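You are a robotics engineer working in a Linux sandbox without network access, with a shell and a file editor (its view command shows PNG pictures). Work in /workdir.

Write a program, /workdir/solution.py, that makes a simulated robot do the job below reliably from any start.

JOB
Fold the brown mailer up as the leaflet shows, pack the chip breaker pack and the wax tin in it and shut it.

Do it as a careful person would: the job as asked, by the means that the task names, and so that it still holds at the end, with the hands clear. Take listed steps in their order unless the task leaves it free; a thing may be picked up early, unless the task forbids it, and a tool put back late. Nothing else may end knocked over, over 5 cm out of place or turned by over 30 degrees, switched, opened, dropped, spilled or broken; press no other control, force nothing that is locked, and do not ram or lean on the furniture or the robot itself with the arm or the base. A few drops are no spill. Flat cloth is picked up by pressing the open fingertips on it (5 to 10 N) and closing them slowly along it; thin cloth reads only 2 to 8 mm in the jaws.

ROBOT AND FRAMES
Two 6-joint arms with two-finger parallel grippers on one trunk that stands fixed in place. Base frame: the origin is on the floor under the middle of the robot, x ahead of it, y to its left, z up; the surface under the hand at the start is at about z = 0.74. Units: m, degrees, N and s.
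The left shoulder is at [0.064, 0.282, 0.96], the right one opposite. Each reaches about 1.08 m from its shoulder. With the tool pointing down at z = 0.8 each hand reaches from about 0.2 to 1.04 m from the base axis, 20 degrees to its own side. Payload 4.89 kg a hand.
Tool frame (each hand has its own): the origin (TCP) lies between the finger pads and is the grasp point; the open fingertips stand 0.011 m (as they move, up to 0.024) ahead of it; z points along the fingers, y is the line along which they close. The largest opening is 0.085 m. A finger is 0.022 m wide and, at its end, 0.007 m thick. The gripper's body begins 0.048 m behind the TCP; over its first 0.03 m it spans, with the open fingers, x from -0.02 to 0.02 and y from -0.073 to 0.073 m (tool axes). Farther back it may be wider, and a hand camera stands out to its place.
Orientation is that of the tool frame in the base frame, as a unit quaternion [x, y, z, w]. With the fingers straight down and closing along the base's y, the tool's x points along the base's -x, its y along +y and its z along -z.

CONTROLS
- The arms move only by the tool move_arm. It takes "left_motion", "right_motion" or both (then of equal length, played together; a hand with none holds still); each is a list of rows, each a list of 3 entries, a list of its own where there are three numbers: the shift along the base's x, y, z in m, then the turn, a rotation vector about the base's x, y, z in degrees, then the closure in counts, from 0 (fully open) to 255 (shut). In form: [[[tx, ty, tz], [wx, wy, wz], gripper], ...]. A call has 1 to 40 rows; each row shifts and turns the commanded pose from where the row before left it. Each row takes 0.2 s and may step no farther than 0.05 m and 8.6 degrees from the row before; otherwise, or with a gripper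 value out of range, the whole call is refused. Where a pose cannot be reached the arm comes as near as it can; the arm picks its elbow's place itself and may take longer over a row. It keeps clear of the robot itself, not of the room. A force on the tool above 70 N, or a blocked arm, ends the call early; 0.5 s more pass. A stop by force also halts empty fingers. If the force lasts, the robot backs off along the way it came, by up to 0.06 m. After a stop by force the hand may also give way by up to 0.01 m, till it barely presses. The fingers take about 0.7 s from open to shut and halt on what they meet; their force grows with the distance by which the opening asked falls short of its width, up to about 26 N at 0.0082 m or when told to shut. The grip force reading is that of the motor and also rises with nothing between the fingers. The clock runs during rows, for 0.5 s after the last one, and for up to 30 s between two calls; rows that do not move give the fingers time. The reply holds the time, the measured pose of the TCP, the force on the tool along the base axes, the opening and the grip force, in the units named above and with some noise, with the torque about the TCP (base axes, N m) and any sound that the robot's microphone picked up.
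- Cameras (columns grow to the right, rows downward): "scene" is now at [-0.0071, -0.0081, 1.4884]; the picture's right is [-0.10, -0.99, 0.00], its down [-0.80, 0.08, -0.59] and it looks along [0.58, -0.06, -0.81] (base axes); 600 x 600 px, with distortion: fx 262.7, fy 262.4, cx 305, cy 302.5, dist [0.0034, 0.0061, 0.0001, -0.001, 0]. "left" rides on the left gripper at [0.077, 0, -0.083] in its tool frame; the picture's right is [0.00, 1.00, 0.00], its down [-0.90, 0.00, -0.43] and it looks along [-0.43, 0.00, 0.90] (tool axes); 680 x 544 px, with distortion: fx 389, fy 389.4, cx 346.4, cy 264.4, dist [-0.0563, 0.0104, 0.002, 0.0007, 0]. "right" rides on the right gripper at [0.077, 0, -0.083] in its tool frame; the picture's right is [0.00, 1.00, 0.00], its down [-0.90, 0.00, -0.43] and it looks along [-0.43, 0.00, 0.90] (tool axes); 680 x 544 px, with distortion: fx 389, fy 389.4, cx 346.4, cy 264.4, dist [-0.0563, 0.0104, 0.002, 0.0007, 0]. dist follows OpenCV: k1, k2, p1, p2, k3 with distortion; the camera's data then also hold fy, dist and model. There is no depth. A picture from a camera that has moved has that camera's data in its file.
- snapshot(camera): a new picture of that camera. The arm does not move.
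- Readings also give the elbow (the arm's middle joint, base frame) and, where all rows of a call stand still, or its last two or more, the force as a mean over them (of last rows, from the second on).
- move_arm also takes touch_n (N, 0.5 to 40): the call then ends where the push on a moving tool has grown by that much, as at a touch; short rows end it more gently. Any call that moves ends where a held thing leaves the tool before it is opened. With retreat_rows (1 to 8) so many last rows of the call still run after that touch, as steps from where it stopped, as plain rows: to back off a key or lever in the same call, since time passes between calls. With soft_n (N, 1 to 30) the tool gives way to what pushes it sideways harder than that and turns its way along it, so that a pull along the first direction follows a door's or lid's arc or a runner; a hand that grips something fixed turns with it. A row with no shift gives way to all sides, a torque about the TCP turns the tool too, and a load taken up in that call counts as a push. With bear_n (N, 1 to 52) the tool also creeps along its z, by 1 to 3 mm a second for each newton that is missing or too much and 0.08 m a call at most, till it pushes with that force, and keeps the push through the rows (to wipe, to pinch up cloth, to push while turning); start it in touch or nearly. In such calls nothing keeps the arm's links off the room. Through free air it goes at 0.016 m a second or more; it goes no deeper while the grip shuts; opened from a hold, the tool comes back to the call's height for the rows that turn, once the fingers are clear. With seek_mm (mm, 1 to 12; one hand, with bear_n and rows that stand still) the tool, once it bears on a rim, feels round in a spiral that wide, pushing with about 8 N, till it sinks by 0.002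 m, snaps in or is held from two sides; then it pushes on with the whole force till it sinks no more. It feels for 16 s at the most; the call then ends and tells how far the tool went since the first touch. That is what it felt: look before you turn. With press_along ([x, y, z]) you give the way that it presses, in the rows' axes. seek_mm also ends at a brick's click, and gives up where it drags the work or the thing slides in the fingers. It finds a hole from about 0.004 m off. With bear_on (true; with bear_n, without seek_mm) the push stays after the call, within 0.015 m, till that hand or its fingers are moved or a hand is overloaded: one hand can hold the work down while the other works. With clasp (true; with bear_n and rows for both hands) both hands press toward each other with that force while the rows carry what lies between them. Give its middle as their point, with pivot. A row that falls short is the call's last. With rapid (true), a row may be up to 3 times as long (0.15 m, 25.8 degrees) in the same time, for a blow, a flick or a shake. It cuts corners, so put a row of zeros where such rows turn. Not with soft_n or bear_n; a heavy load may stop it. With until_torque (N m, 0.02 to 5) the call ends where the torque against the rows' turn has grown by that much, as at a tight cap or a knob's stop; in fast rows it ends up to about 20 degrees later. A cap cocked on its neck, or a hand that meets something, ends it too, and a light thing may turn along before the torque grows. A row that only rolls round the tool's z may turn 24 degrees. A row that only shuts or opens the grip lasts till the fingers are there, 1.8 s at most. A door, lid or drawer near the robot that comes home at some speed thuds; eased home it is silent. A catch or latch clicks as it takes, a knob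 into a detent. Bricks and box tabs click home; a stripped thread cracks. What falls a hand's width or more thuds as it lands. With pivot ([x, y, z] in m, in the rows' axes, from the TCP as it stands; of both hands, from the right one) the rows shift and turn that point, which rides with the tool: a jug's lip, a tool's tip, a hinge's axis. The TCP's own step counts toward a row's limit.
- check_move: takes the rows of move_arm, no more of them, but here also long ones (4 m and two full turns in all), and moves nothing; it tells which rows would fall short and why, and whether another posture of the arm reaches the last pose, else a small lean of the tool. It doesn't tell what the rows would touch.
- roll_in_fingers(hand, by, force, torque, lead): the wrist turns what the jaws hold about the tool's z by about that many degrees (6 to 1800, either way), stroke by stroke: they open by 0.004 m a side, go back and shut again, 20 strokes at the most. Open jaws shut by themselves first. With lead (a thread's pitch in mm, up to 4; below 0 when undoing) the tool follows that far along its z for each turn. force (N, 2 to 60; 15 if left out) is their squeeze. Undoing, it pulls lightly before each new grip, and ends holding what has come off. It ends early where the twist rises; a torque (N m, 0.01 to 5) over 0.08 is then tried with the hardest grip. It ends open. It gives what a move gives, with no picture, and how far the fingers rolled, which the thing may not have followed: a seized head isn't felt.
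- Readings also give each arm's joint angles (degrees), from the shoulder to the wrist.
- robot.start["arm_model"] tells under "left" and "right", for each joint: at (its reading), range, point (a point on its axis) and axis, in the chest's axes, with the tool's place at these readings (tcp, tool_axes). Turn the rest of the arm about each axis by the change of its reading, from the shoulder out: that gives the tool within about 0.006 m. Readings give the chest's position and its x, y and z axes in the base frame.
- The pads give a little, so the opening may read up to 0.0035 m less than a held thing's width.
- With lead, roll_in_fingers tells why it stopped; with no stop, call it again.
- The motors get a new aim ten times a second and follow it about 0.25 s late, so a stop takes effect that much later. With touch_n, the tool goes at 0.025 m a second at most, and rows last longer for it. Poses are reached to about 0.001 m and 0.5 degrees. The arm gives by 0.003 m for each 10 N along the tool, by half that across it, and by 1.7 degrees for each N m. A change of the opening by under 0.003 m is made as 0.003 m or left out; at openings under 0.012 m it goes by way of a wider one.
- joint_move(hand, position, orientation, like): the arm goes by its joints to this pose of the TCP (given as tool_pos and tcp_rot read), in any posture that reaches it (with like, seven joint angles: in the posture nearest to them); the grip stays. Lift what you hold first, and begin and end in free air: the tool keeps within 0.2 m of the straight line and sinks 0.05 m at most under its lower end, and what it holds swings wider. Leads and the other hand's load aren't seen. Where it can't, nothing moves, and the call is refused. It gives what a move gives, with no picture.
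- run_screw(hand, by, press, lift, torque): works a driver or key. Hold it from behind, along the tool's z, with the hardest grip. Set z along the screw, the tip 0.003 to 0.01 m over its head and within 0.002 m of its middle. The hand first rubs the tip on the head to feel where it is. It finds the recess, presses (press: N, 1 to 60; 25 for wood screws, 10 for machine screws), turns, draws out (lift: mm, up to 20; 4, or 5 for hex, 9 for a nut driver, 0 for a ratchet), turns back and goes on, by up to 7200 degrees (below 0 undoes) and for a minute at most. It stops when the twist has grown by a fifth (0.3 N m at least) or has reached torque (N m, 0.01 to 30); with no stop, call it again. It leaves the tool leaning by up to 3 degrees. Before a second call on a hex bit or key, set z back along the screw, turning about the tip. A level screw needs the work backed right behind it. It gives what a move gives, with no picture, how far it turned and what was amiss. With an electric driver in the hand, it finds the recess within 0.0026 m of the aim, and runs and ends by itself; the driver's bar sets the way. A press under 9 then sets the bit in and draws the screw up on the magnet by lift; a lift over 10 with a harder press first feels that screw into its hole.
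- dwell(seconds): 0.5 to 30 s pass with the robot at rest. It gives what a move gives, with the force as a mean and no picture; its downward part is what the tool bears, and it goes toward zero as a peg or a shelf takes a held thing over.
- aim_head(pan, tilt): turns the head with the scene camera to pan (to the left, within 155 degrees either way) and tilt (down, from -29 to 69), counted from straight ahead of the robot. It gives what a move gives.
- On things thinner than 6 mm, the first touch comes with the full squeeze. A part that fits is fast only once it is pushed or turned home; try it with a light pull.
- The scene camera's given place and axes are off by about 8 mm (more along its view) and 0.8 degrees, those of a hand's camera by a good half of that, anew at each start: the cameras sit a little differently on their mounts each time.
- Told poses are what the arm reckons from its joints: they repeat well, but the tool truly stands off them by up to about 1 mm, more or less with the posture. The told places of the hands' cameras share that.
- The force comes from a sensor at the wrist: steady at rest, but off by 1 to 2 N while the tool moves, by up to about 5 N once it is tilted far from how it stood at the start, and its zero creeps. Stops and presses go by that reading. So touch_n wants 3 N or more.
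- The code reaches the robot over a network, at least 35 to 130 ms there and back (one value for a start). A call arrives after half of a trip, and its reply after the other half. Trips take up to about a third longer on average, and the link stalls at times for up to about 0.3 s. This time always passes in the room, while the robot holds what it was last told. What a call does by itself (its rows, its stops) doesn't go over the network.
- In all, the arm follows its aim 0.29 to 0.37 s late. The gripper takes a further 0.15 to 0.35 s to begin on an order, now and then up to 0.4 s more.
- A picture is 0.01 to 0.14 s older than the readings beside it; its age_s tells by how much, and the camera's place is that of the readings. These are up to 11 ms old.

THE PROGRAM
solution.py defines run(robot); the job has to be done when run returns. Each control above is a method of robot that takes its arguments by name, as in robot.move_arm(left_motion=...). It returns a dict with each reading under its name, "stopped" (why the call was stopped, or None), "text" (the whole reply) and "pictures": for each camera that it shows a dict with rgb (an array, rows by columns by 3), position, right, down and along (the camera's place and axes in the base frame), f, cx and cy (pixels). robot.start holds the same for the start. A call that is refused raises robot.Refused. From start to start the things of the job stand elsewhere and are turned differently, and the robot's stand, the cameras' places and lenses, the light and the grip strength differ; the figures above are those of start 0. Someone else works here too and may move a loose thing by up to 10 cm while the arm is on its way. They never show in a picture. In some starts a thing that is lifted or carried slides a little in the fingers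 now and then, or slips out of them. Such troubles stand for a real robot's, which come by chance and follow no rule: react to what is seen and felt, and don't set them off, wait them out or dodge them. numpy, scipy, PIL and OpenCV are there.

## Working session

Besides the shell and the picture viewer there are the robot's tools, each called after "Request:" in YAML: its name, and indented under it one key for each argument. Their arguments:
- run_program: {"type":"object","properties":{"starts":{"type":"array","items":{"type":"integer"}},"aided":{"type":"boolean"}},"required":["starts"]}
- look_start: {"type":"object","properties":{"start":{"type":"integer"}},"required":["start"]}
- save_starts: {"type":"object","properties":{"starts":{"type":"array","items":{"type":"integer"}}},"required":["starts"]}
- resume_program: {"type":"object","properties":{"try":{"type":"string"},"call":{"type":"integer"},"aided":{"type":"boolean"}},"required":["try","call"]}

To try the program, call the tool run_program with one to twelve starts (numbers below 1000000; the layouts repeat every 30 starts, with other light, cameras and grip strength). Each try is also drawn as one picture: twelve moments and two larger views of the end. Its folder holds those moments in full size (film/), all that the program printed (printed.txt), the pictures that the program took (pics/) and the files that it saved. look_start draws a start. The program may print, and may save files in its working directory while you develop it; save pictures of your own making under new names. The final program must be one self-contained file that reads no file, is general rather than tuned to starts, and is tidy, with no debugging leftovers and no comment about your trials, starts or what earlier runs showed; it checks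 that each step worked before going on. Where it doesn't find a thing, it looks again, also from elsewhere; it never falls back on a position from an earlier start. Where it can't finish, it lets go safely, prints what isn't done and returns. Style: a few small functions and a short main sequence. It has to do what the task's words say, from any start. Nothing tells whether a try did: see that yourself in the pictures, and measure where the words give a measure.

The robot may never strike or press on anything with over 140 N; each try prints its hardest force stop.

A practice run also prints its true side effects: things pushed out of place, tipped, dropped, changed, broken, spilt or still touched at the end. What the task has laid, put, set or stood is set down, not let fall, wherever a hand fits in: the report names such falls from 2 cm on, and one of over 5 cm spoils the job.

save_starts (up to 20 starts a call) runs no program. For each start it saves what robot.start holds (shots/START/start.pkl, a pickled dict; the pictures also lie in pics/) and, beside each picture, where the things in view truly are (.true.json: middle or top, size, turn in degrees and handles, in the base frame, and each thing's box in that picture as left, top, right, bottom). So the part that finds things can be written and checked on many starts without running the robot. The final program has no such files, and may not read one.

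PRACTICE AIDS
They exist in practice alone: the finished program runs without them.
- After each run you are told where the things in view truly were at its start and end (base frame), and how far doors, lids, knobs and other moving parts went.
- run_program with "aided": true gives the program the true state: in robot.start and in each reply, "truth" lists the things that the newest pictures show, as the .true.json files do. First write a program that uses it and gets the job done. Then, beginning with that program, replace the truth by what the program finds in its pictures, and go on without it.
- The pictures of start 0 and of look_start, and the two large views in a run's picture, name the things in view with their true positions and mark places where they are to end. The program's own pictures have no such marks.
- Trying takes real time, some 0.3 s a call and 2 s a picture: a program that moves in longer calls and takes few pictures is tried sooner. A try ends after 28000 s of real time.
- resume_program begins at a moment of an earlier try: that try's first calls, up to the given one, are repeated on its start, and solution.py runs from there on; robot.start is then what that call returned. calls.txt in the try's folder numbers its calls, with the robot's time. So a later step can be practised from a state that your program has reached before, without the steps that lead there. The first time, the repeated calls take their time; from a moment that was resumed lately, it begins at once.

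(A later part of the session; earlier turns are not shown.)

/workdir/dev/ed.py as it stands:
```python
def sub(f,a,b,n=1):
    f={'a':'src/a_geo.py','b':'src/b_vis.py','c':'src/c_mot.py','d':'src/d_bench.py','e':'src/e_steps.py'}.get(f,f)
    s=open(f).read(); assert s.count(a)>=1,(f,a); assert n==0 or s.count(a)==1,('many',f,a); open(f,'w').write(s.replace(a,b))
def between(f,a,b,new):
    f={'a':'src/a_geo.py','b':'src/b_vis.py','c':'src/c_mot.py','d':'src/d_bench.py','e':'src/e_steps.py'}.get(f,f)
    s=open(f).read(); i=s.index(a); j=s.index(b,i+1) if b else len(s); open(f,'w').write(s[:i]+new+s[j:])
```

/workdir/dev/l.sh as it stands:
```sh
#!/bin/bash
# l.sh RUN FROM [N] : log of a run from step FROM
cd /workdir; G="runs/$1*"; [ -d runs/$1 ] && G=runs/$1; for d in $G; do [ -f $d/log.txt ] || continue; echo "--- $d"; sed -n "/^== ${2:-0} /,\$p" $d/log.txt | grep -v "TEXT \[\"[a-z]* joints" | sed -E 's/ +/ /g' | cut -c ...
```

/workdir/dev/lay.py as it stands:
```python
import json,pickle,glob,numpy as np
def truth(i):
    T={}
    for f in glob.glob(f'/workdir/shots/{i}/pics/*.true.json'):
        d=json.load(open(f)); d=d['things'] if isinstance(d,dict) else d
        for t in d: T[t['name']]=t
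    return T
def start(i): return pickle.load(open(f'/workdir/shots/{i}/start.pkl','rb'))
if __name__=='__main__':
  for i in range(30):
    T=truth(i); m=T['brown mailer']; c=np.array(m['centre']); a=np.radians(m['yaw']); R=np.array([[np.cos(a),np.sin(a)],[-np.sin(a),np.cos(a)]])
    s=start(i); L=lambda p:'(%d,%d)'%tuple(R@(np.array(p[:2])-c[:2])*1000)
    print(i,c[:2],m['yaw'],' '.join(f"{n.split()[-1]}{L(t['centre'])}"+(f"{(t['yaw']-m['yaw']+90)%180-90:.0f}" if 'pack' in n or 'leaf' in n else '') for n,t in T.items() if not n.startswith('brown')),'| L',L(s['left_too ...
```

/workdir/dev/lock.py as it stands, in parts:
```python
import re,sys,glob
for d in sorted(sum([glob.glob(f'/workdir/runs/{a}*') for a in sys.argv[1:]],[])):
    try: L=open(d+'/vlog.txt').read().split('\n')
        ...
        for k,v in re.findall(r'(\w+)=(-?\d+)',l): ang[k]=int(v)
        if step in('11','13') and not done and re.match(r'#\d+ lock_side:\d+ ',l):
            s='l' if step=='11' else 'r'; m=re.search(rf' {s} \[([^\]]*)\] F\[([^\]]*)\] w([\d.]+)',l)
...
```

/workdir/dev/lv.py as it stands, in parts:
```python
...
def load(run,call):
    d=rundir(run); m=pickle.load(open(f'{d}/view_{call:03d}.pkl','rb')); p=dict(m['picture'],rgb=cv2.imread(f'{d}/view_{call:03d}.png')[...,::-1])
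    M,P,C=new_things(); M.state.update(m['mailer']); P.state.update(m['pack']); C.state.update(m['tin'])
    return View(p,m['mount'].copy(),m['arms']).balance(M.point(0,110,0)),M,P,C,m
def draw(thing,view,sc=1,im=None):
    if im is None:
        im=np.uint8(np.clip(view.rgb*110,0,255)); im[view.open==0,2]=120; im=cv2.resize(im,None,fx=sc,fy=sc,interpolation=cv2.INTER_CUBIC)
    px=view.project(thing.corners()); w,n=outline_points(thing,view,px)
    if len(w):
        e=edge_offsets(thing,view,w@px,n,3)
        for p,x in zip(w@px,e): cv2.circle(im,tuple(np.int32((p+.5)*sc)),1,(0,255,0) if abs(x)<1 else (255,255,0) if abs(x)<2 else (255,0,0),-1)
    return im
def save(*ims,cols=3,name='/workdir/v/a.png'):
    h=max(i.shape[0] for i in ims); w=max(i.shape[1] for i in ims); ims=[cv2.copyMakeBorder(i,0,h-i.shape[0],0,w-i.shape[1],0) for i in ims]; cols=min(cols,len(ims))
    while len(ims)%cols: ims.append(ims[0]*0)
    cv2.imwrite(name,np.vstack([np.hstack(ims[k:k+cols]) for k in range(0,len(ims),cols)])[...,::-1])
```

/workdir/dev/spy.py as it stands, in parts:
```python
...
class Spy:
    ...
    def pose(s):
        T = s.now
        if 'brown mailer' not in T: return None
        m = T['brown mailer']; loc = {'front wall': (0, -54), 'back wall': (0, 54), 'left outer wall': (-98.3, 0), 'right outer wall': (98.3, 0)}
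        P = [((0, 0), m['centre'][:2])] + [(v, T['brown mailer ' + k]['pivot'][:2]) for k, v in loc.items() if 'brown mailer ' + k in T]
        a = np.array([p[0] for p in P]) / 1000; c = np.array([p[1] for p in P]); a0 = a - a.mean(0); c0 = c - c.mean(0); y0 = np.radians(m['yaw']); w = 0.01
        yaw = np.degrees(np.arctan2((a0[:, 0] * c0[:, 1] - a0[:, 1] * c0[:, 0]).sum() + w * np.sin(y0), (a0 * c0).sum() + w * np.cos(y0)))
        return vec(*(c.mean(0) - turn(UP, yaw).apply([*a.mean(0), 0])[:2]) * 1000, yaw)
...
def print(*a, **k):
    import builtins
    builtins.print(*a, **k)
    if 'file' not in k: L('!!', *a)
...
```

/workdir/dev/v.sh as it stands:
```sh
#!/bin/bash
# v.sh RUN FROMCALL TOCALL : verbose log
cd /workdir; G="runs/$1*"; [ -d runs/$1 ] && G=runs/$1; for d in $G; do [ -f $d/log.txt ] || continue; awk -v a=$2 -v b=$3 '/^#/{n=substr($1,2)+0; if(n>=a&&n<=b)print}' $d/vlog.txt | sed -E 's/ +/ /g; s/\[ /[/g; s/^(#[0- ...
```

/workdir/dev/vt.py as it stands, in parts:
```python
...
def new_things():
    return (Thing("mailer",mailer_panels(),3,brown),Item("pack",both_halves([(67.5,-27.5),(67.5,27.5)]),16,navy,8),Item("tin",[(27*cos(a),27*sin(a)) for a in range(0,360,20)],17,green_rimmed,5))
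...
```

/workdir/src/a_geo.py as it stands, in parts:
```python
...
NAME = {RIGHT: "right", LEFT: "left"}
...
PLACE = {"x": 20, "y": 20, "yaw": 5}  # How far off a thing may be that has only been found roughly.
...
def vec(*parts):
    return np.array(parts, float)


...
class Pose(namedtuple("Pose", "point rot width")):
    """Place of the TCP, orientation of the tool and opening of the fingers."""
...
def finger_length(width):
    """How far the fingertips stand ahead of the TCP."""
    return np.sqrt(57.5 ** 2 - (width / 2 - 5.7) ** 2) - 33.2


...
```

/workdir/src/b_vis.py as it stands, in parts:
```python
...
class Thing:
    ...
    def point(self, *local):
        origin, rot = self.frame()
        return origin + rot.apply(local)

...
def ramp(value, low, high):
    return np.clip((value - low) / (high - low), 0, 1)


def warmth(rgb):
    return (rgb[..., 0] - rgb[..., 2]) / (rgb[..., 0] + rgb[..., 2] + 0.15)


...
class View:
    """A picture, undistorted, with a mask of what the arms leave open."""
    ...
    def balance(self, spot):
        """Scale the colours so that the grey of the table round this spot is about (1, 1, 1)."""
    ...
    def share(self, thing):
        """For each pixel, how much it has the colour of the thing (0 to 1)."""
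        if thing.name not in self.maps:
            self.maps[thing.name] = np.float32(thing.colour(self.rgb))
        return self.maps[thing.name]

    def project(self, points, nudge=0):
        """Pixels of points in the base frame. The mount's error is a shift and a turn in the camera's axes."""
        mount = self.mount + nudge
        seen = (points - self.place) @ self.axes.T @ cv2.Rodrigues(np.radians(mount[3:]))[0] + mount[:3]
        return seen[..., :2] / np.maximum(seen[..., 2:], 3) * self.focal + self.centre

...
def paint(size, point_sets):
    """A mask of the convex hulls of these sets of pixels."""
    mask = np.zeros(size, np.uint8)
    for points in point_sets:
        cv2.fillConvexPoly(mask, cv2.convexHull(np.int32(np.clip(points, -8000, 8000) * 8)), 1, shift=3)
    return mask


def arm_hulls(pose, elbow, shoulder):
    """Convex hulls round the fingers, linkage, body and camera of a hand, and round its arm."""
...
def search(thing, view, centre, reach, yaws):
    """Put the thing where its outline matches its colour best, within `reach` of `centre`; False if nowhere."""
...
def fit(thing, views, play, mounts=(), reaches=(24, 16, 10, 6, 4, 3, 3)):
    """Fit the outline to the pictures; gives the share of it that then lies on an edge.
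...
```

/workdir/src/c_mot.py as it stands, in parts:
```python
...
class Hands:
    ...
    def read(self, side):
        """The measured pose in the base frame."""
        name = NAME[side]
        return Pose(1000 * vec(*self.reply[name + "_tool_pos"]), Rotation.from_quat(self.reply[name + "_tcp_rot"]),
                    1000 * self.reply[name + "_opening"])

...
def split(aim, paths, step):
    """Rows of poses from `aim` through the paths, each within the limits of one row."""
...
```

```bash
cd /workdir && for s in 4 24; do grep "^#[0-9]* lock_side:9[45][0-9] " runs/047_start$s/vlog.txt | head -22 | sed -E 's/ +/ /g; s/\[ /[/g; s/lock_side://' | python3 -c "
import sys,re
for l in sys.stdin:
    parts=re.findall(r' ([lr]) (\[[^\]]*\] F\[[^\]]*\] w[\d.]+)',l); rest=re.sub(r' ([lr]) (\[[^\]]*\] F\[[^\]]*\] w[\d.]+)','',l).strip()
    print(rest[:9],[p for p in parts if abs(float(p[1][1:].split()[0]))>60 and not 22<float(p[1].split('w')[1])<26][-1:],rest[9:])
"; done; for s in 4 5 11 18 24 28; do grep -c . runs/047_start$s/calls.txt; done; sed -n 213,215p runs/047_start11/calls.txt | cut -c1-400
```

```text
#216 943  [('l', '[-168.4 0.1 68. ] F[-1.7 -0.2 -0.3] w85.1')] Loutwal=51
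#217 944  [('l', '[-83.7 0.1 73.7] F[-2.2 0.3 -0.6] w60.1')] Loutwal=84 Rbacear=94 Rfroear=97
#218 946  [('l', '[-90.2 0.6 21.5] F[6.4 0.2 1.6] w30.0')] Lbacear=89 Lfroear=89 Linnwal=64 Loutwal=89 Lwaltop=97
#219 947  [('l', '[-93.3 0.9 22.2] F[5.9 1.6 2. ] w9.2')] Linnwal=116 Lwaltop=63 Rbacear=92
#220 948  [('l', '[-93.5 0.9 21.6] F[-1.4 -5.1 39.5] w9.2')] Linnwal=111 Lwaltop=69
#221 949  [('l', '[-93.5 0.9 21.2] F[3. 2.1 7.8] w9.2')] Linnwal=107 Lwaltop=73 Rfroear=95
#222 951  [('l', '[-93.6 0.6 22.5] F[-0.2 -0.2 -0.5] w36.0')] Linnwal=105
#223 952 [('l', '[-94.6 0.1 76.6] F[0.2 -0.1 -0.8] w36.0')] 
#224 954 [('l', '[-94.9 0. 73.7] F[0.6 -0.2 -0.5] w0.0')] 
#225 955  [('l', '[-93.5 0.2 61. ] F[-0.6 -7.1 31.1] w0.0')] Linnwal=90 Lwaltop=91 heard: click, click
#226 956 [('l', '[-94.6 -0.4 74.7] F[0.7 -0.4 -0.2] w0.0')] 
#264 943  [('r', '[169.1 -2.1 68. ] F[-2.3 0.6 -0.2] w84.8')] Routwal=52
#265 944  [('r', '[85.5 -1.9 73.2] F[-1.9 1.4 0.4] w60.4')] Routwal=86
#266 946  [('r', '[92.5 -1.9 21.1] F[-2.5 -0.3 -0.3] w30.4')] Rinnwal=63 Routwal=89 Rwaltop=98
#267 947  [('r', '[96.1 -1.6 22.6] F[0.6 -0.6 5.5] w9.2')] Rfroear=90 Rinnwal=119 Rwaltop=60
#268 948  [('r', '[96. -1.6 19.5] F[3.3 -6. 34.7] w9.6')] Rinnwal=99 Rwaltop=81 heard: click, click
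#269 949 [('r', '[96.2 -1.5 19.4] F[0. -0.4 5.9] w9.6')] 
#270 951 [('r', '[96.1 -1.8 21. ] F[-0.4 0.3 0. ] w36.3')] 
#271 952 [('r', '[96.3 -2.1 76.7] F[0.1 0.3 -1.1] w36.3')] 
#272 954 [('r', '[96. -1.6 73.7] F[-0.2 -0.4 -0.7] w0.0')] 
#273 955  [('r', '[94.6 -2. 61.1] F[0.4 -5.7 29.6] w0.0')] Rinnwal=87 Rwaltop=93
#274 956 [('r', '[96.3 -2. 73.3] F[0.2 0.1 -1.8] w0.0')] 
#200 943  [('l', '[-168.1 1.2 66.4] F[0.8 1.2 0.6] w85.3')] Loutwal=50
#201 944  [('l', '[-84.3 1. 72.9] F[-0.3 1.7 1.3] w60.3')] Loutwal=85 Rfroear=96
#202 946  [('l', '[-90.3 1.2 21.6] F[5.3 1.7 1.2] w29.9')] Lbacear=89 Lfroear=89 Linnwal=65 Loutwal=89 Lwaltop=96 Rbacear=95
#203 947  [('l', '[-93.2 1.2 22.2] F[7.9 1.1 4.9] w9.3')] bacwal=91 Linnwal=116 Lwaltop=64
#204 948  [('l', '[-93.4 1.5 21.4] F[6.4 -6.7 41.9] w9.3')] Linnwal=111 Lwaltop=69
#205 949  [('l', '[-93.4 1.5 21.2] F[7.5 0.3 11. ] w9.3')] Lwaltop=71
#206 951  [('l', '[-93.4 1.4 22.7] F[0.8 0.3 0. ] w36.0')] Linnwal=104 Lwaltop=75
#207 952  [('l', '[-94.6 0.5 76.3] F[0.1 -0.1 -0.8] w36.0')] frowal=91
#208 954 [('l', '[-94.9 0.6 73.2] F[0.2 0.4 -0.5] w0.0')] 
#209 955  [('l', '[-94.4 1. 61. ] F[1.9 -5.8 31. ] w0.0')] Linnwal=88 Lwaltop=92 heard: click, click
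#210 956 [('l', '[-94.7 0.4 72.6] F[0.1 0.4 -0.5] w0.0')] 
#248 943  [('r', '[167.6 1. 66.7] F[0.7 -0.2 -1.2] w85.3')] Routwal=52
#249 944  [('r', '[83.7 1.2 73. ] F[1.1 0. -0.1] w60.3')] Routwal=89
#250 946  [('r', '[91.9 1.4 20.6] F[2.5 1.3 3. ] w29.6')] Rbacear=93 Rinnwal=68 Rwaltop=92
#251 947  [('r', '[94.9 2.3 21.9] F[3.1 0.6 3.2] w9.3')] Rbacear=90 Rfroear=90 Rinnwal=119 Rwaltop=60
#252 948 [('r', '[94.9 2.4 21.8] F[10.1 -6.8 35.7] w9.3')] 
#253 949 [('r', '[94.9 2.4 21.8] F[4.9 -0.5 11.9] w9.3')] 
#254 951  [('r', '[94.7 1.9 23.5] F[-1.6 -0.6 0. ] w36.0')] Rinnwal=93 Rwaltop=66
#255 952  [('r', '[95.2 1.3 75.9] F[-0.3 -0.6 -0.7] w36.0')] Rinnwal=66 Routwal=52 Rwaltop=52
#256 954 [('r', '[94.6 1.2 72.5] F[-1. -0.5 0. ] w0.0')] 
#257 955  [('r', '[93.8 1.8 60.8] F[3.9 -4.7 25.7] w0.0')] Rinnwal=69
#258 956 [('r', '[94.1 1.2 72.3] F[-0.5 -0.4 -0.8] w0.0')] 
411
328
317
333
344
314
213 525.8 s move_arm
214 528.0 s move_arm
215 528.9 s move_arm
```

```bash
cd /workdir && dev/l.sh 047_start18 14 16; dev/l.sh 047_start5 14 12; dev/l.sh 047_start4 14 50 | grep -v "^ look"; dev/v.sh 047_start4 392 405 | sed -E 's/ l \[[^]]*\] F\[[^]]*\] w[0-9.]*//'
```

```text
--- runs/047_start18
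== 14 pack_breakers () #270 t=672
 fit chip breaker pack #272 err [-1.5 -7.8] 2 z 8 agree 0.80
 look r #274 err [-1.6 0.2 -0.2] [0.97] 
 look l #279 err [-1.5 -1.1 -0.5] [0.96] 
 fit chip breaker pack #282 err [-17.4 -4.3] -0 z 8 agree 0.67
 fit chip breaker pack #284 err [-41.6 -11.6] -0 z 8 agree 0.41
 inhand #288 chip breaker pack [-42.9 0.3 21. ] tilt 0
 inhand #290 chip breaker pack [-35.3 -0.1 19.9] tilt 1
 inhand #291 chip breaker pack [-26.1 -1. 6. ] tilt 32
 inhand #292 chip breaker pack [-24.9 -1. 0.9] tilt 32
 inhand #293 chip breaker pack [-24.5 -0.7 1.3] tilt 32
 MOVED #294 chip breaker pack by [130. 327. 21.] yaw 113.0 tilt 39 pack_breakers:1070>pack:1061>put_down:1020
 MOVED #296 brown mailer by [-2. 12. -7.] yaw -5.0 tilt 0 pack_breakers:1070>pack:1061>put_down:1022>let_go:1012
 MOVED #296 chip breaker pack by [ 6. -16. -55.] yaw -44.0 tilt 0 pack_breakers:1070>pack:1061>put_down:1022>let_go:1012
!! pack_breakers: the chip breaker pack does not go down into the box
 fit chip breaker pack #301 err [-168.5 536.6] 62 z 11 agree 0.44
--- runs/047_start5
== 14 pack_breakers () #268 t=664
 fit chip breaker pack #270 err [15.3 -2.1] 0 z 8 agree 0.89
 look r #272 err [-1.7 1.6 -0.6] [0.9] 
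 look l #278 err [-0.3 0.3 -0.4] [0.96] 
!! pack_breakers: the chip breaker pack is not where it should be
 fit chip breaker pack #285 err [17.4 -3.5] -0 z 8 agree 0.83
 look r #287 err [-1.1 1. -0.5] [0.82] 
 look l #293 err [-0.6 0.2 -0.3] [0.96] 
!! pack_breakers: the chip breaker pack is not where it should be
 fit chip breaker pack #300 err [15.5 -2.3] 0 z 8 agree 0.94
 look r #302 err [-1.2 1.5 -0.5] [0.87] 
 look l #308 err [-0.4 0.5 -0.4] [0.96] 
--- runs/047_start4
== 14 pack_breakers () #279 t=657
 fit chip breaker pack #281 err [-12.1 -2.1] -2 z 8 agree 0.70
 fit chip breaker pack #291 err [ 0.2 -1.7] 0 z 8 agree 1.00
 fit chip breaker pack #293 err [-6.4 11.1] -0 z 8 agree 0.62
 inhand #297 chip breaker pack [-12.6 0.1 19.5] tilt 0
 fit chip breaker pack #306 err [ 0.8 -6.6] 1 z 11 agree 0.48
== 15 pack_tin () #308 t=700
 fit wax tin #310 err [-7.3 1.1] -79 z 8 agree 0.95
 fit wax tin #320 err [ 2.5 -0.1] 50 z 8 agree 0.81
 fit wax tin #322 err [ 3. -0.1] 49 z 8 agree 0.87
 inhand #326 wax tin [ 1.7 -0. 16.7] tilt 0
 inhand #329 chip breaker pack [ 1.7 -14.8 45.6] tilt 0
 inhand #330 chip breaker pack [ 1.8 -15. 33.5] tilt 0
 fit wax tin #336 err [-0.3 2.7] 39 z 27 agree 0.55
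== 16 fold_wing (-1,) #338 t=741
== 17 fold_wing (1,) #352 t=776
== 18 bend_tuck () #366 t=811
 STOP #385 stopped in row 3 (left hand): the held thing left the tool; the commanded pose is now the measured one withdraw:648
== 19 shut_lid () #386 t=844
 STOP #398 stopped in row 25 (right hand): the held thing left the tool; the commanded pose is now the measured one shut_lid:1149
 STOP #403 stopped in row 3 (right hand): the held thing left the tool; the commanded pose is now the measured one shut_lid:1152
 STOP #410 stopped in row 4 (left hand): the held thing left the tool; the commanded pose is now the measured one withdraw:648
!! The mailer is folded, packed and shut.
END #411 t=901 bacwal=91 frowal=90 Lbacear=90 Lfroear=91 Linnwal=90 Loutwal=90 Lwaltop=89 Lwin=97 lid=80 Rbacear=90 Rfroear=90 Rinnwal=88 Routwal=90 Rwaltop=92 Rwin=98 tu
#392 1145>hold_wall:1098>press:713>push:550 
#393 1145>hold_wall:1098>press:713>push:550 
#394 1145>hold_wall:1098>view_from:600 r [200.3 9.6 280.1] F[0.1 -0.5 0.2] w0.0 
#396 1147 r [0.5 25. 151.3] F[2.2 -0.4 1.1] w85.1 Lwaltop=89
#397 1148 r [0.3 -54.6 130.6] F[2.6 -0.5 3.9] w85.1 bacwal=91 lid=46
#398 1149 r [-0.4 -16.4 99.3] F[1.7 -2.7 3.8] w42.9 lid=49 tuc=112
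#399 1149 
#400 1149 r [-0.5 -14.7 97.6] F[2.2 -4.4 3.7] w42.9 tuc=115
#401 1150 r [-0.3 -30.1 70. ] F[5.1 9.1 24.5] w45.9 lid=80 tuc=98
#403 1152 r [0. -34.9 72.9] F[2.5 -0.6 2. ] w43.2 Rwin=100
#404 1152 
#405 1152 r [0. -36.1 84.6] F[2.2 -0.8 0.6] w43.2 
```

```bash
cd /workdir && cat dev/lv.py; ls runs/047_start4/film | tail -5; ls runs/047_start4/view_*.png | tail -8; ls runs/047_start5/view_*.png | tail -8; dev/v.sh 046_start1 369 376 | sed -E 's/ l \[[^]]*\] F\[[^]]*\] w[0-9.]*//';  dev/v.sh 046_start9 396 406 | sed -E 's/ l \[[^]]*\] F\[[^]]*\] w[0-9.]*//'; dev/v.sh 047_start4 385 411 | grep -o "^#[0-9]*\| l \[[^]]*\] F\[[^]]*\] w[0-9.]*" | tr '\n' ' ' | cut -c1-1200; grep look runs/047_start4/log.txt | tail -4
```

```text
# helpers to load views saved by the dev wrapper
import sys,time,pickle,glob; sys.path[:0]=['/workdir/dev']
for f in ('a_geo','b_vis'): exec(open(f'/workdir/src/{f}.py').read())
np.set_printoptions(precision=1,suppress=True,linewidth=200)
def new_things():
    return (Thing("mailer",mailer_panels(),3,brown),Item("pack",both_halves([(67.5,-27.5),(67.5,27.5)]),16,navy,8),Item("tin",[(27*cos(a),27*sin(a)) for a in range(0,360,20)],17,green_rimmed,5))
def rundir(r): return sorted(glob.glob(f'/workdir/runs/{r}*'),key=len)[0]
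def load(run,call):
    d=rundir(run); m=pickle.load(open(f'{d}/view_{call:03d}.pkl','rb')); p=dict(m['picture'],rgb=cv2.imread(f'{d}/view_{call:03d}.png')[...,::-1])
    M,P,C=new_things(); M.state.update(m['mailer']); P.state.update(m['pack']); C.state.update(m['tin'])
    return View(p,m['mount'].copy(),m['arms']).balance(M.point(0,110,0)),M,P,C,m
def draw(thing,view,sc=1,im=None):
    if im is None:
        im=np.uint8(np.clip(view.rgb*110,0,255)); im[view.open==0,2]=120; im=cv2.resize(im,None,fx=sc,fy=sc,interpolation=cv2.INTER_CUBIC)
    px=view.project(thing.corners()); w,n=outline_points(thing,view,px)
    if len(w):
        e=edge_offsets(thing,view,w@px,n,3)
        for p,x in zip(w@px,e): cv2.circle(im,tuple(np.int32((p+.5)*sc)),1,(0,255,0) if abs(x)<1 else (255,255,0) if abs(x)<2 else (255,0,0),-1)
    return im
def save(*ims,cols=3,name='/workdir/v/a.png'):
    h=max(i.shape[0] for i in ims); w=max(i.shape[1] for i in ims); ims=[cv2.copyMakeBorder(i,0,h-i.shape[0],0,w-i.shape[1],0) for i in ims]; cols=min(cols,len(ims))
    while len(ims)%cols: ims.append(ims[0]*0)
    cv2.imwrite(name,np.vstack([np.hstack(ims[k:k+cols]) for k in range(0,len(ims),cols)])[...,::-1])
07_427s.png
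08_625s.png
09_695s.png
10_780s.png
11_901s.png
runs/047_start4/view_357.png
runs/047_start4/view_364.png
runs/047_start4/view_368.png
runs/047_start4/view_374.png
runs/047_start4/view_383.png
runs/047_start4/view_388.png
runs/047_start4/view_395.png
runs/047_start4/view_408.png
runs/047_start5/view_300.png
runs/047_start5/view_302.png
runs/047_start5/view_308.png
runs/047_start5/view_311.png
runs/047_start5/view_315.png
runs/047_start5/view_317.png
runs/047_start5/view_323.png
runs/047_start5/view_326.png
#369 1140 r [-0.4 25. 150.6] F[-0.2 -1.5 0. ] w85.2 
#370 1141 r [-0.7 -54.9 131. ] F[0.2 -0.9 2.2] w85.2 lid=46 Rwaltop=92
#371 1142 r [-1.1 -15.7 100.4] F[0.6 -3. 2.8] w44.9 lid=49 tuc=107
#372 1142 lid=50 tuc=105
#373 1142 r [-1. -14.4 98.1] F[-2.3 -3.8 2.8] w44.9 tuc=109
#374 1143 r [0.3 -35.9 60.4] F[0. -0.5 1.6] w42.8 Lfroear=91 lid=91 tuc=88
#376 1145 r [0. -35.9 84.1] F[0.6 -1. -0.9] w42.4 
#396 1138>hold_wall:1091>view_from:594 r [200.2 9.3 280.6] F[0.5 0.1 -0.4] w0.0 
#398 1140 r [0.4 24. 151.3] F[1. 0.9 -0.1] w85.3 
#399 1141 r [-0.3 -55.4 130.7] F[-0.2 1.4 1. ] w85.3 bacwal=91 lid=46
#400 1142 r [0.3 -15.8 99.9] F[2.2 -2.7 2. ] w44.6 tuc=111
#401 1143 r [0.8 -36.3 62.6] F[-0. 1.2 2.6] w43.9 lid=89 tuc=91
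#403 1145 r [0.6 -37.3 85.9] F[-0.1 0.3 -0.8] w43.9 
#404 1146>withdraw:642 r [200.3 8.9 280.2] F[0.6 -0. 0.3] w0.0 
#405 1146>view_from:594 r [200.1 9.3 280.4] F[0.4 0.3 0.1] w0.0 
#385  l [-115.6 -8.4 96.8] F[-0.7 0.3 -1. ] w59.7 #386  l [-199.8 10.3 279.8] F[0.5 -0.1 -0.6] w0.0 #387  l [-199.8 10.3 279.6] F[0.1 0. -0.8] w0.0 #389  l [-103. -7.7 80.8] F[-0.1 -0.1 -0.5] w60.7 #390  l [-102.1 -7.7 67.4] F[-0.4 0.3 0.2] w60.4 #391  l [-99.5 -6. 58.4] F[-2.7 1.5 13.4] w60.4 #392  l [-99.2 -5.6 58.3] F[-6.7 -0.6 23.8] w62.0 #393  l [-99.1 -5.6 58.2] F[-7.3 -0.5 26.8] w62.4 #394  l [-99. -5.6 58.2] F[-7.1 -0.6 27. ] w62.4 #396  l [-101.1 -3. 58.1] F[-6.5 -0.5 27.1] w62.4 #397  l [-101. -3.1 58.1] F[-6.1 -0.5 26.8] w62.4 #398 #399  l [-100.2 -2.6 58.2] F[-1.1 -0.9 31.9] w62.7 #400  l [-100.2 -2.6 58.2] F[-1. -0.6 31.6] w62.7 #401  l [-100.6 -2.6 57.7] F[-2.4 -0.8 30.7] w62.7 #403 #404  l [-100.3 -2.9 57.6] F[-4.8 -0.9 29.7] w62.7 #405  l [-100.3 -3. 57.6] F[-4.3 -0.9 29.8] w62.7 #406  l [-100.2 -3.1 57.6] F[-4.6 -0.7 29.8] w62.7 #407  l [-100.2 -3. 57.6] F[-4.6 -0.8 30. ] w62.7 #409  l [-101.1 -3.7 57.6] F[-4.2 -0.6 29.6] w62.7 #410  l [-120.4 -4. 101.3] F[-0.1 -0.1 -0.9] w59.1 #411  l [-200.6 10.1 279.7] F[0.6 0.4 -0.6] w0.0 
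   look r #383 err [-0.5  0.5  0.2] [0.86] tuc=52(51)
   look l #388 err [-0.8 -0.5 -0.1] [0.99] 
   look r #395 err [-0.2  0.6  0.2] [0.81] 
   look r #408 err [-0.5  1.3  0.2] [0.87] lid=89(80) tuc=90(98) Rwin=98(98) Lwin=95(97)
```

```bash
cd /workdir && cat > /tmp/t.py <<'P'
exec(open('/workdir/dev/lv.py').read())
v,M,P,C,m=load('047_start4',408); a=draw(M,v)
print({k:round(x) for k,x in M.state.items()}); 
v2,M2,P2,C2,m2=load('047_start5',311); b=draw(P2,v2); print(m2['T']['chip breaker pack'],P2.state)
v3,M3,P3,C3,m3=load('047_start18',284); c=draw(P3,v3)
v4,M4,P4,C4,m4=load('047_start4',293); d=draw(P4,v4)
save(cv2.imread('/workdir/runs/047_start4/view_408.png')[...,::-1],b,c,d,cols=2)
P
python3 /tmp/t.py
```

```text
{'x': 413, 'y': -1, 'z': 740, 'yaw': -91, 'front wall': 89, 'back wall': 92, 'lid': 90, 'tuck': 90, 'right front ear': 89, 'right back ear': 90, 'right wing': 98, 'right outer wall': 91, 'right wall top': 92, 'right inner wall': 87, 'left front ear': 89, 'left back ear': 90, 'left wing': 95, 'left outer wall': 89, 'left wall top': 92, 'left inner wall': 87}
{'name': 'chip breaker pack', 'centre': [0.484, 0.421, 0.748], 'size': [0.135, 0.055, 0.016], 'yaw': -109.0, 'tilt': 0, 'foot_top_z': [0.74, 0.756]} {'x': np.float64(499.5485598196255), 'y': np.float64(418.73889981469796), 'z': 740.0, 'yaw': np.float64(71.09252477184233)}
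```

View /workdir/v/a.png

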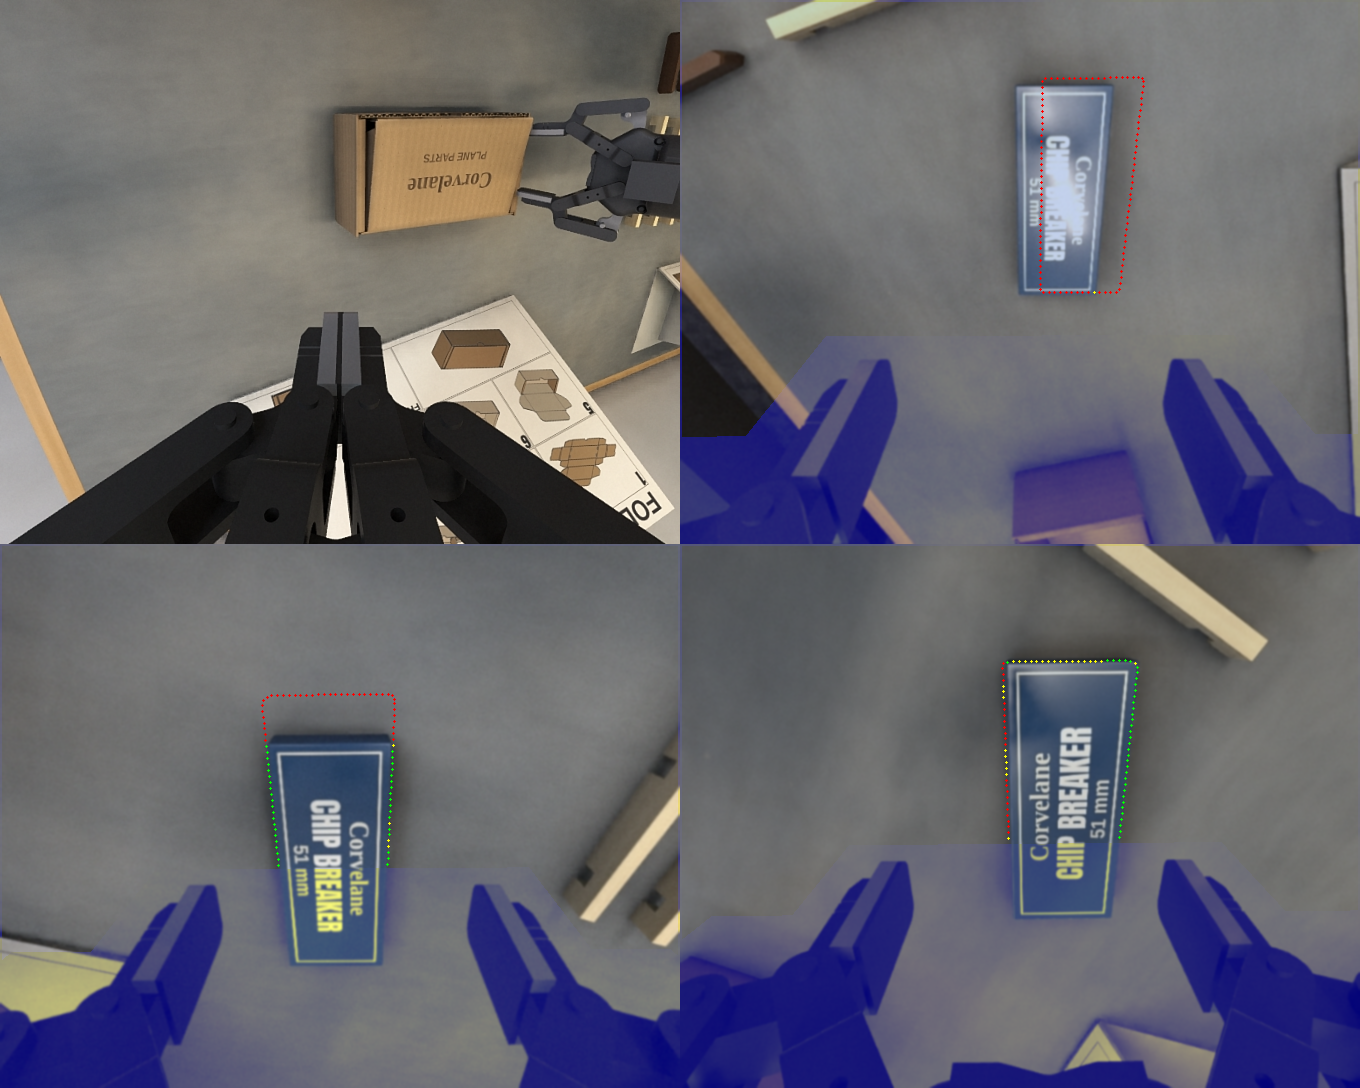

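```bash
cd /workdir && cat > /tmp/t.py <<'P'
exec(open('/workdir/dev/lv.py').read())
ims=[]
for r,c in (('047_start5',311),('047_start18',282),('047_start18',284),('047_start4',293),('047_start4',306),('046_start9',306)):
    v,M,P,C,m=load(r,c); s=v.share(P); w=np.clip(-warmth(v.rgb)*3+.3,0,1)
    ims.append(np.hstack([np.uint8(np.clip(v.rgb*110,0,255)),np.uint8(np.dstack([s]*3)*255),np.uint8(np.dstack([w]*3)*255)])[::2,::2])
save(*ims,cols=1)
P
python3 /tmp/t.py
```

```text
(no output)
```

View /workdir/v/a.png

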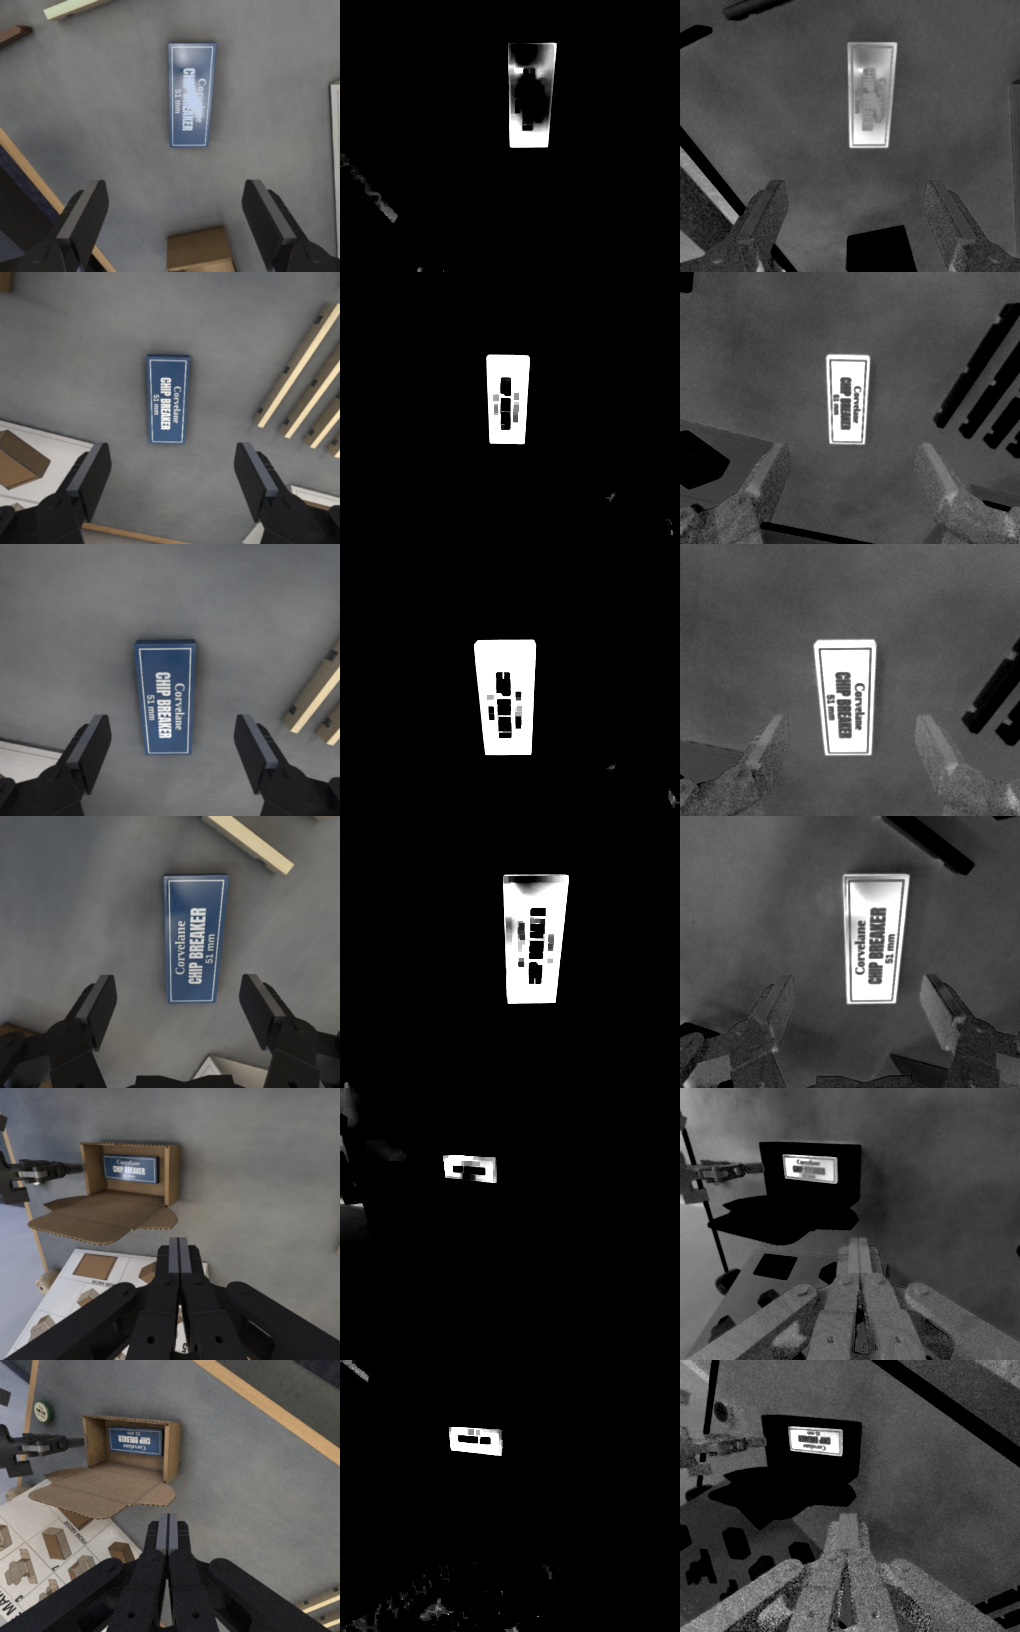

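```bash
cd /workdir && cat > /tmp/e1.py <<'P'
exec(open('/workdir/dev/ed.py').read())
between('b','def navy(rgb)','# ---------------------------------------------------------------- pictures','''def solid(share):
    """Fill in the print and the glare within each blob of a colour, unless it takes up most of the picture."""
    blobs = cv2.findContours(np.uint8(share > 0.5), cv2.RETR_EXTERNAL, cv2.CHAIN_APPROX_SIMPLE)[0]
    hulls = [blob[:, 0] for blob in blobs if np.ptp(blob[:, 0, 0]) < 0.6 * share.shape[1]]
    return np.maximum(share, cv2.erode(paint(share.shape, hulls), np.ones((3, 3))))


def navy(rgb):
    plain = cv2.morphologyEx(rgb, cv2.MORPH_OPEN, np.ones((5, 5)))
    return solid(ramp(-warmth(plain), 0.08, 0.18) * ramp(-plain[..., 2], -2.2, -1.8) * ramp(plain[..., 2], 0.3, 0.45))


def green_rimmed(rgb):
    """A green rim and the pale label next to it."""
    rim = ramp((rgb[..., 1] - np.maximum(rgb[..., 0], rgb[..., 2])) / (rgb[..., 1] + 0.3), 0.025, 0.08)
    label = ramp(rgb[..., 1], 1.2, 1.5) * ramp(-warmth(rgb), -0.18, -0.13) * cv2.dilate(rim, np.ones((31, 31)))
    return solid(np.maximum(rim, label))


''')
between('b','    parts = (((-14, 14, half + 16','    cube = vec(','''    parts = (((-14, 14, half - 3, half + 16, end + 2), (-14, 14, half - 3, half + 17, end - 45)),
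             ((-20, 20, half - 3, half + 28, end - 36), (-20, 20, 0, 76, -46), (-20, 20, 0, 76, -80)),
             ((-58, 42, 0, 76, -75), (-62, 62, 0, 62, -330)),
             ((38, 102, 0, 20, -80), (38, 102, 0, 20, -128)))
    hand = [pose.point + pose.rot.apply([(x, y * sign, cut[4]) for cut in part for x in cut[:2] for y in cut[2:4]])
            for part in parts for sign in NAME]
''')
P
python3 /tmp/e1.py; cat dev/vt.py | head -30; cat > dev/v5.py <<'P'
# item fits on all saved views (own-hand hulls rebuilt per finger)
exec(open('/workdir/dev/lv.py').read())
import os
def rebuild(arms):
    if len(arms)!=14: return arms
    out=[]
    for k in (0,7):
        f=arms[k]; ex=(f[2]-f[0])/28; ey=f[0]-f[1]; half=np.linalg.norm(ey)/2-16; ey/=np.linalg.norm(ey); ez=np.cross(ex,ey)
        R=Rotation.from_matrix(np.array([ex,ey,ez]).T); p=f[:4].mean(0)-ez*(finger_length(2*half)+2)
        out+=arm_hulls(Pose(p,R,2*half),arms[k+5].mean(0),arms[k+4].mean(0))
    return out
ims=[]
for d in sorted(sum([glob.glob(f'/workdir/runs/{a}*') for a in sys.argv[1:]],[])):
    L=open(d+'/log.txt').read(); calls=re.findall(r'fit (chip breaker pack|wax tin) #(\d+)',L)
    if d.endswith('047_start5'): calls+=[('chip breaker pack','311'),('chip breaker pack','326')]
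    txt=''
    for n,c in calls:
        c=int(c)
        if not os.path.exists(f'{d}/view_{c:03d}.pkl'): continue
        m=pickle.load(open(f'{d}/view_{c:03d}.pkl','rb')); p=dict(m['picture'],rgb=cv2.imread(f'{d}/view_{c:03d}.png')[...,::-1])
        M,P,C=new_things(); M.state.update(m['mailer']); P.state.update(m['pack']); C.state.update(m['tin']); v=View(p,m['mount'].copy(),rebuild(m['arms'])).balance(M.point(0,110,0))
        T=P if 'pack' in n else C; t=m['T'][n]; T.state['z']=round(1000*t['centre'][2]-T.height/2)
        sc=m['camera']=='scene'
        ok=search(T,v,T.point(0,0,0) if T.state['z']<742 else M.point(0,0,0),550 if sc else 130,range(0,180,5)); a=fit(T,[v],PLACE,reaches=(6,4,3) if sc else (20,12,8,5,4))
        e=vec(T.state['x'],T.state['y'])-1000*vec(*t['centre'][:2]); txt+=f" {n[-4]}{'s' if sc else 'b' if T.state['z']>742 else 'h'}{c}{'' if ok else '!NO'}:{np.linalg.norm(e):.1f}/{a:.2f}"
        if not sc and (a<.6 or np.linalg.norm(e)>4):
            q=np.int32(v.project(T.point(0,0,8))); im=np.hstack([cv2.getRectSubPix(i,(240,240),tuple(map(float,q))) for i in (draw(T,v),np.uint8(np.dstack([v.share(T)]*3)*255))]); cv2.putText(im,f'{d[-9:]} {c}',(5,15),0,.5,(255,255,255)); ims.append(im)
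    print(d[-11:],txt)
if ims: save(*ims[:12],cols=3)
P
python3 dev/v5.py 045 046 047
```

```text
import sys,time,pickle; sys.path[:0]=['/workdir/dev']
for f in ('a_geo','b_vis'): exec(open(f'/workdir/src/{f}.py').read())
from lay import truth,start
np.set_printoptions(precision=2,suppress=True,linewidth=200)
def new_things():
    return (Thing("mailer",mailer_panels(),3,brown),Item("pack",both_halves([(67.5,-27.5),(67.5,27.5)]),16,navy,8),Item("tin",[(27*cos(a),27*sin(a)) for a in range(0,360,20)],17,green_rimmed,5))
def hand_poses(r): return [Pose(1000*vec(*r[n+'_tool_pos']),Rotation.from_quat(r[n+'_tcp_rot']),1000*r[n+'_opening']) for n in NAME.values()]
def draw(thing,view,sc=1):
    im=np.uint8(np.clip(view.rgb*110,0,255)); im[view.open==0,2]=120; im=cv2.resize(im,None,fx=sc,fy=sc,interpolation=cv2.INTER_CUBIC)
    px=view.project(thing.corners()); w,n=outline_points(thing,view,px)
    if len(w):
        e=edge_offsets(thing,view,w@px,n,3)
        for p,x in zip(w@px,e): cv2.circle(im,tuple(np.int32((p+.5)*sc)),1,(0,255,0) if abs(x)<1 else (255,255,0) if abs(x)<2 else (255,0,0),-1)
    return im
def true_pose(T):
    "flat blank pose from many panel centres/pivots"
    T={t['name']:t for t in T} if isinstance(T,list) else T; m=T['brown mailer']
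    loc={'front wall':(0,-54),'back wall':(0,54),'left outer wall':(-98.3,0),'right outer wall':(98.3,0)}
    for k,q in (('wall top',157.4),('inner wall',164.1)):
        for s,n in NAME.items():
            if abs(T.get(f'brown mailer {n} outer wall',{}).get('now',9))<1: loc[f'{n} {k}']=(q*s,0)
    P=[((0,0),m['centre'][:2])]+[(v,T['brown mailer '+k]['pivot'][:2]) for k,v in loc.items() if 'brown mailer '+k in T]
    a=np.array([p[0] for p in P])/1000; c=np.array([p[1] for p in P]); a0=a-a.mean(0); c0=c-c.mean(0); y0=np.radians(m['yaw']); w=0.002
    yaw=np.degrees(np.arctan2((a0[:,0]*c0[:,1]-a0[:,1]*c0[:,0]).sum()+w*np.sin(y0),(a0*c0).sum()+w*np.cos(y0)))
    return vec(*(c.mean(0)-turn(UP,yaw).apply([*a.mean(0),0])[:2])*1000,yaw)
def xyz(t): return vec(t.state['x'],t.state['y'],t.state['yaw'])
def hulls(r,st=None):
    st=st or r; out=[]
    for p,n in zip(hand_poses(r),NAME.values()): out+=arm_hulls(p,1000*vec(*r[n+'_elbow']),1000*(vec(*st['arm_model'][n]['point'][0])+st['chest position']))
    return out
/045_start0   s266!NO:662.2/0.00  h277:0.3/0.97  h279:0.7/0.58  s290:8.8/1.00  h301:0.6/0.93  h303:0.5/0.59  b317:2.9/0.70
/046_start1   s28:10.5/1.00 ps30:12.4/1.00 ps251:14.4/0.95 ph262:1.2/0.89 ph264:1.0/0.87 pb278:6.3/0.59  s282:10.6/0.75  h293:0.8/0.98  h295:1.5/0.59  b308:3.7/0.53
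046_start11 
046_start18 
046_start28 
/046_start4 
/046_start9   s17:14.8/1.00 ps19:33.4/1.00 ph279:7.3/0.80 ph290:1.0/0.99 ph292:0.7/0.84 pb306:7.4/0.55  s310:12.9/1.00  h321:0.3/0.98  h323:0.6/0.57  b336:3.2/0.55
047_start11   s38:16.9/1.00 ps40:15.9/0.84
047_start18   s39:8.4/1.00 ps41:8.3/0.85 ps272:7.9/0.80 ph282:1.1/0.98 ph284:0.8/0.84 ps301:20.6/0.50 ps309:6.0/0.50 ps317:8.3/0.50
047_start24   s29:12.8/0.95 ps31:12.9/0.89
047_start28   s30:7.9/0.95 ps32:0.7/1.00
/047_start4   s17:11.2/0.95  h20:1.1/0.82  h22:1.3/0.53 ps33:19.6/0.50 ps281:11.4/0.74 ph291:1.6/0.85 ph293:1.2/0.84 pb306:8.4/0.43  s310:8.1/0.95  h320:2.1/0.73  h322:2.7/0.54  b336:2.2/0.50
/047_start5   s39:11.6/1.00 ps41:17.4/1.00 ps270:14.2/0.72 ps285:14.9/0.61 ps300:13.6/0.78 ps315:15.1/0.56 ph311:1.1/0.54 ph326:0.8/0.53
```

View /workdir/v/a.png

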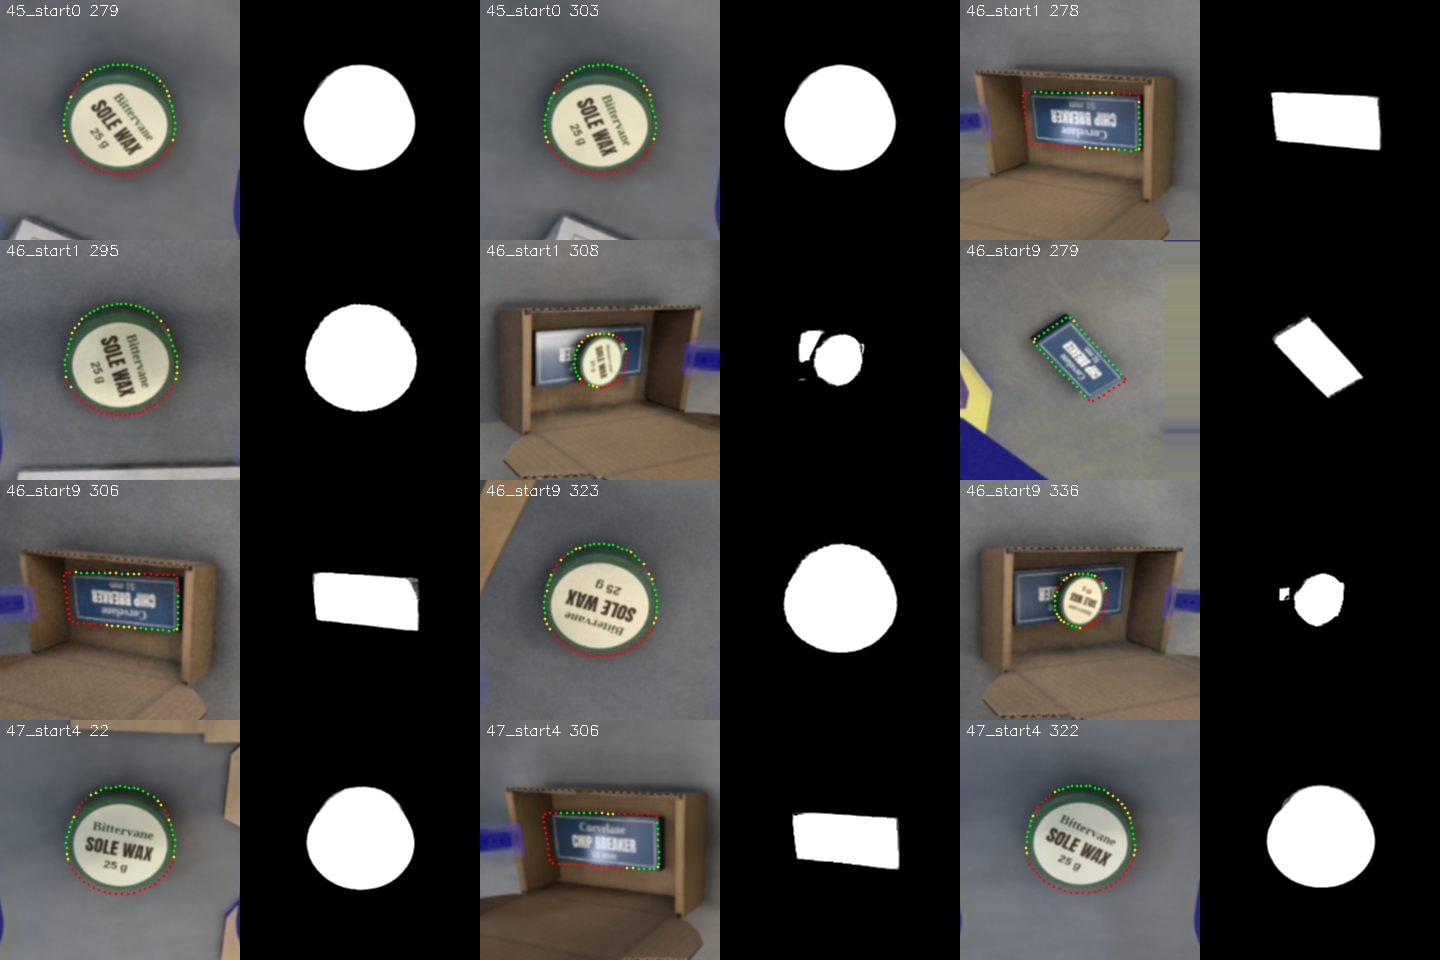

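```bash
cd /workdir && grep -n "#26[0-9]" runs/045_start0/log.txt | cut -c1-150; grep -n "step\|^==" runs/045_start0/log.txt | tail -8
```

```text
1:== 13 pack_tin () #264 t=633
2:   fit wax tin #266 err [6.9 2. ] -39 z 8 agree 1.00
3:   look l #268 err [ 0.2 -0.7 -0.1] [0.98] 
1:== 13 pack_tin () #264 t=633
20:== 14 fold_wing (-1,) #319 t=710
23:== 15 fold_wing (1,) #333 t=747
26:== 16 bend_tuck () #347 t=783
31:== 17 shut_lid () #368 t=819
```

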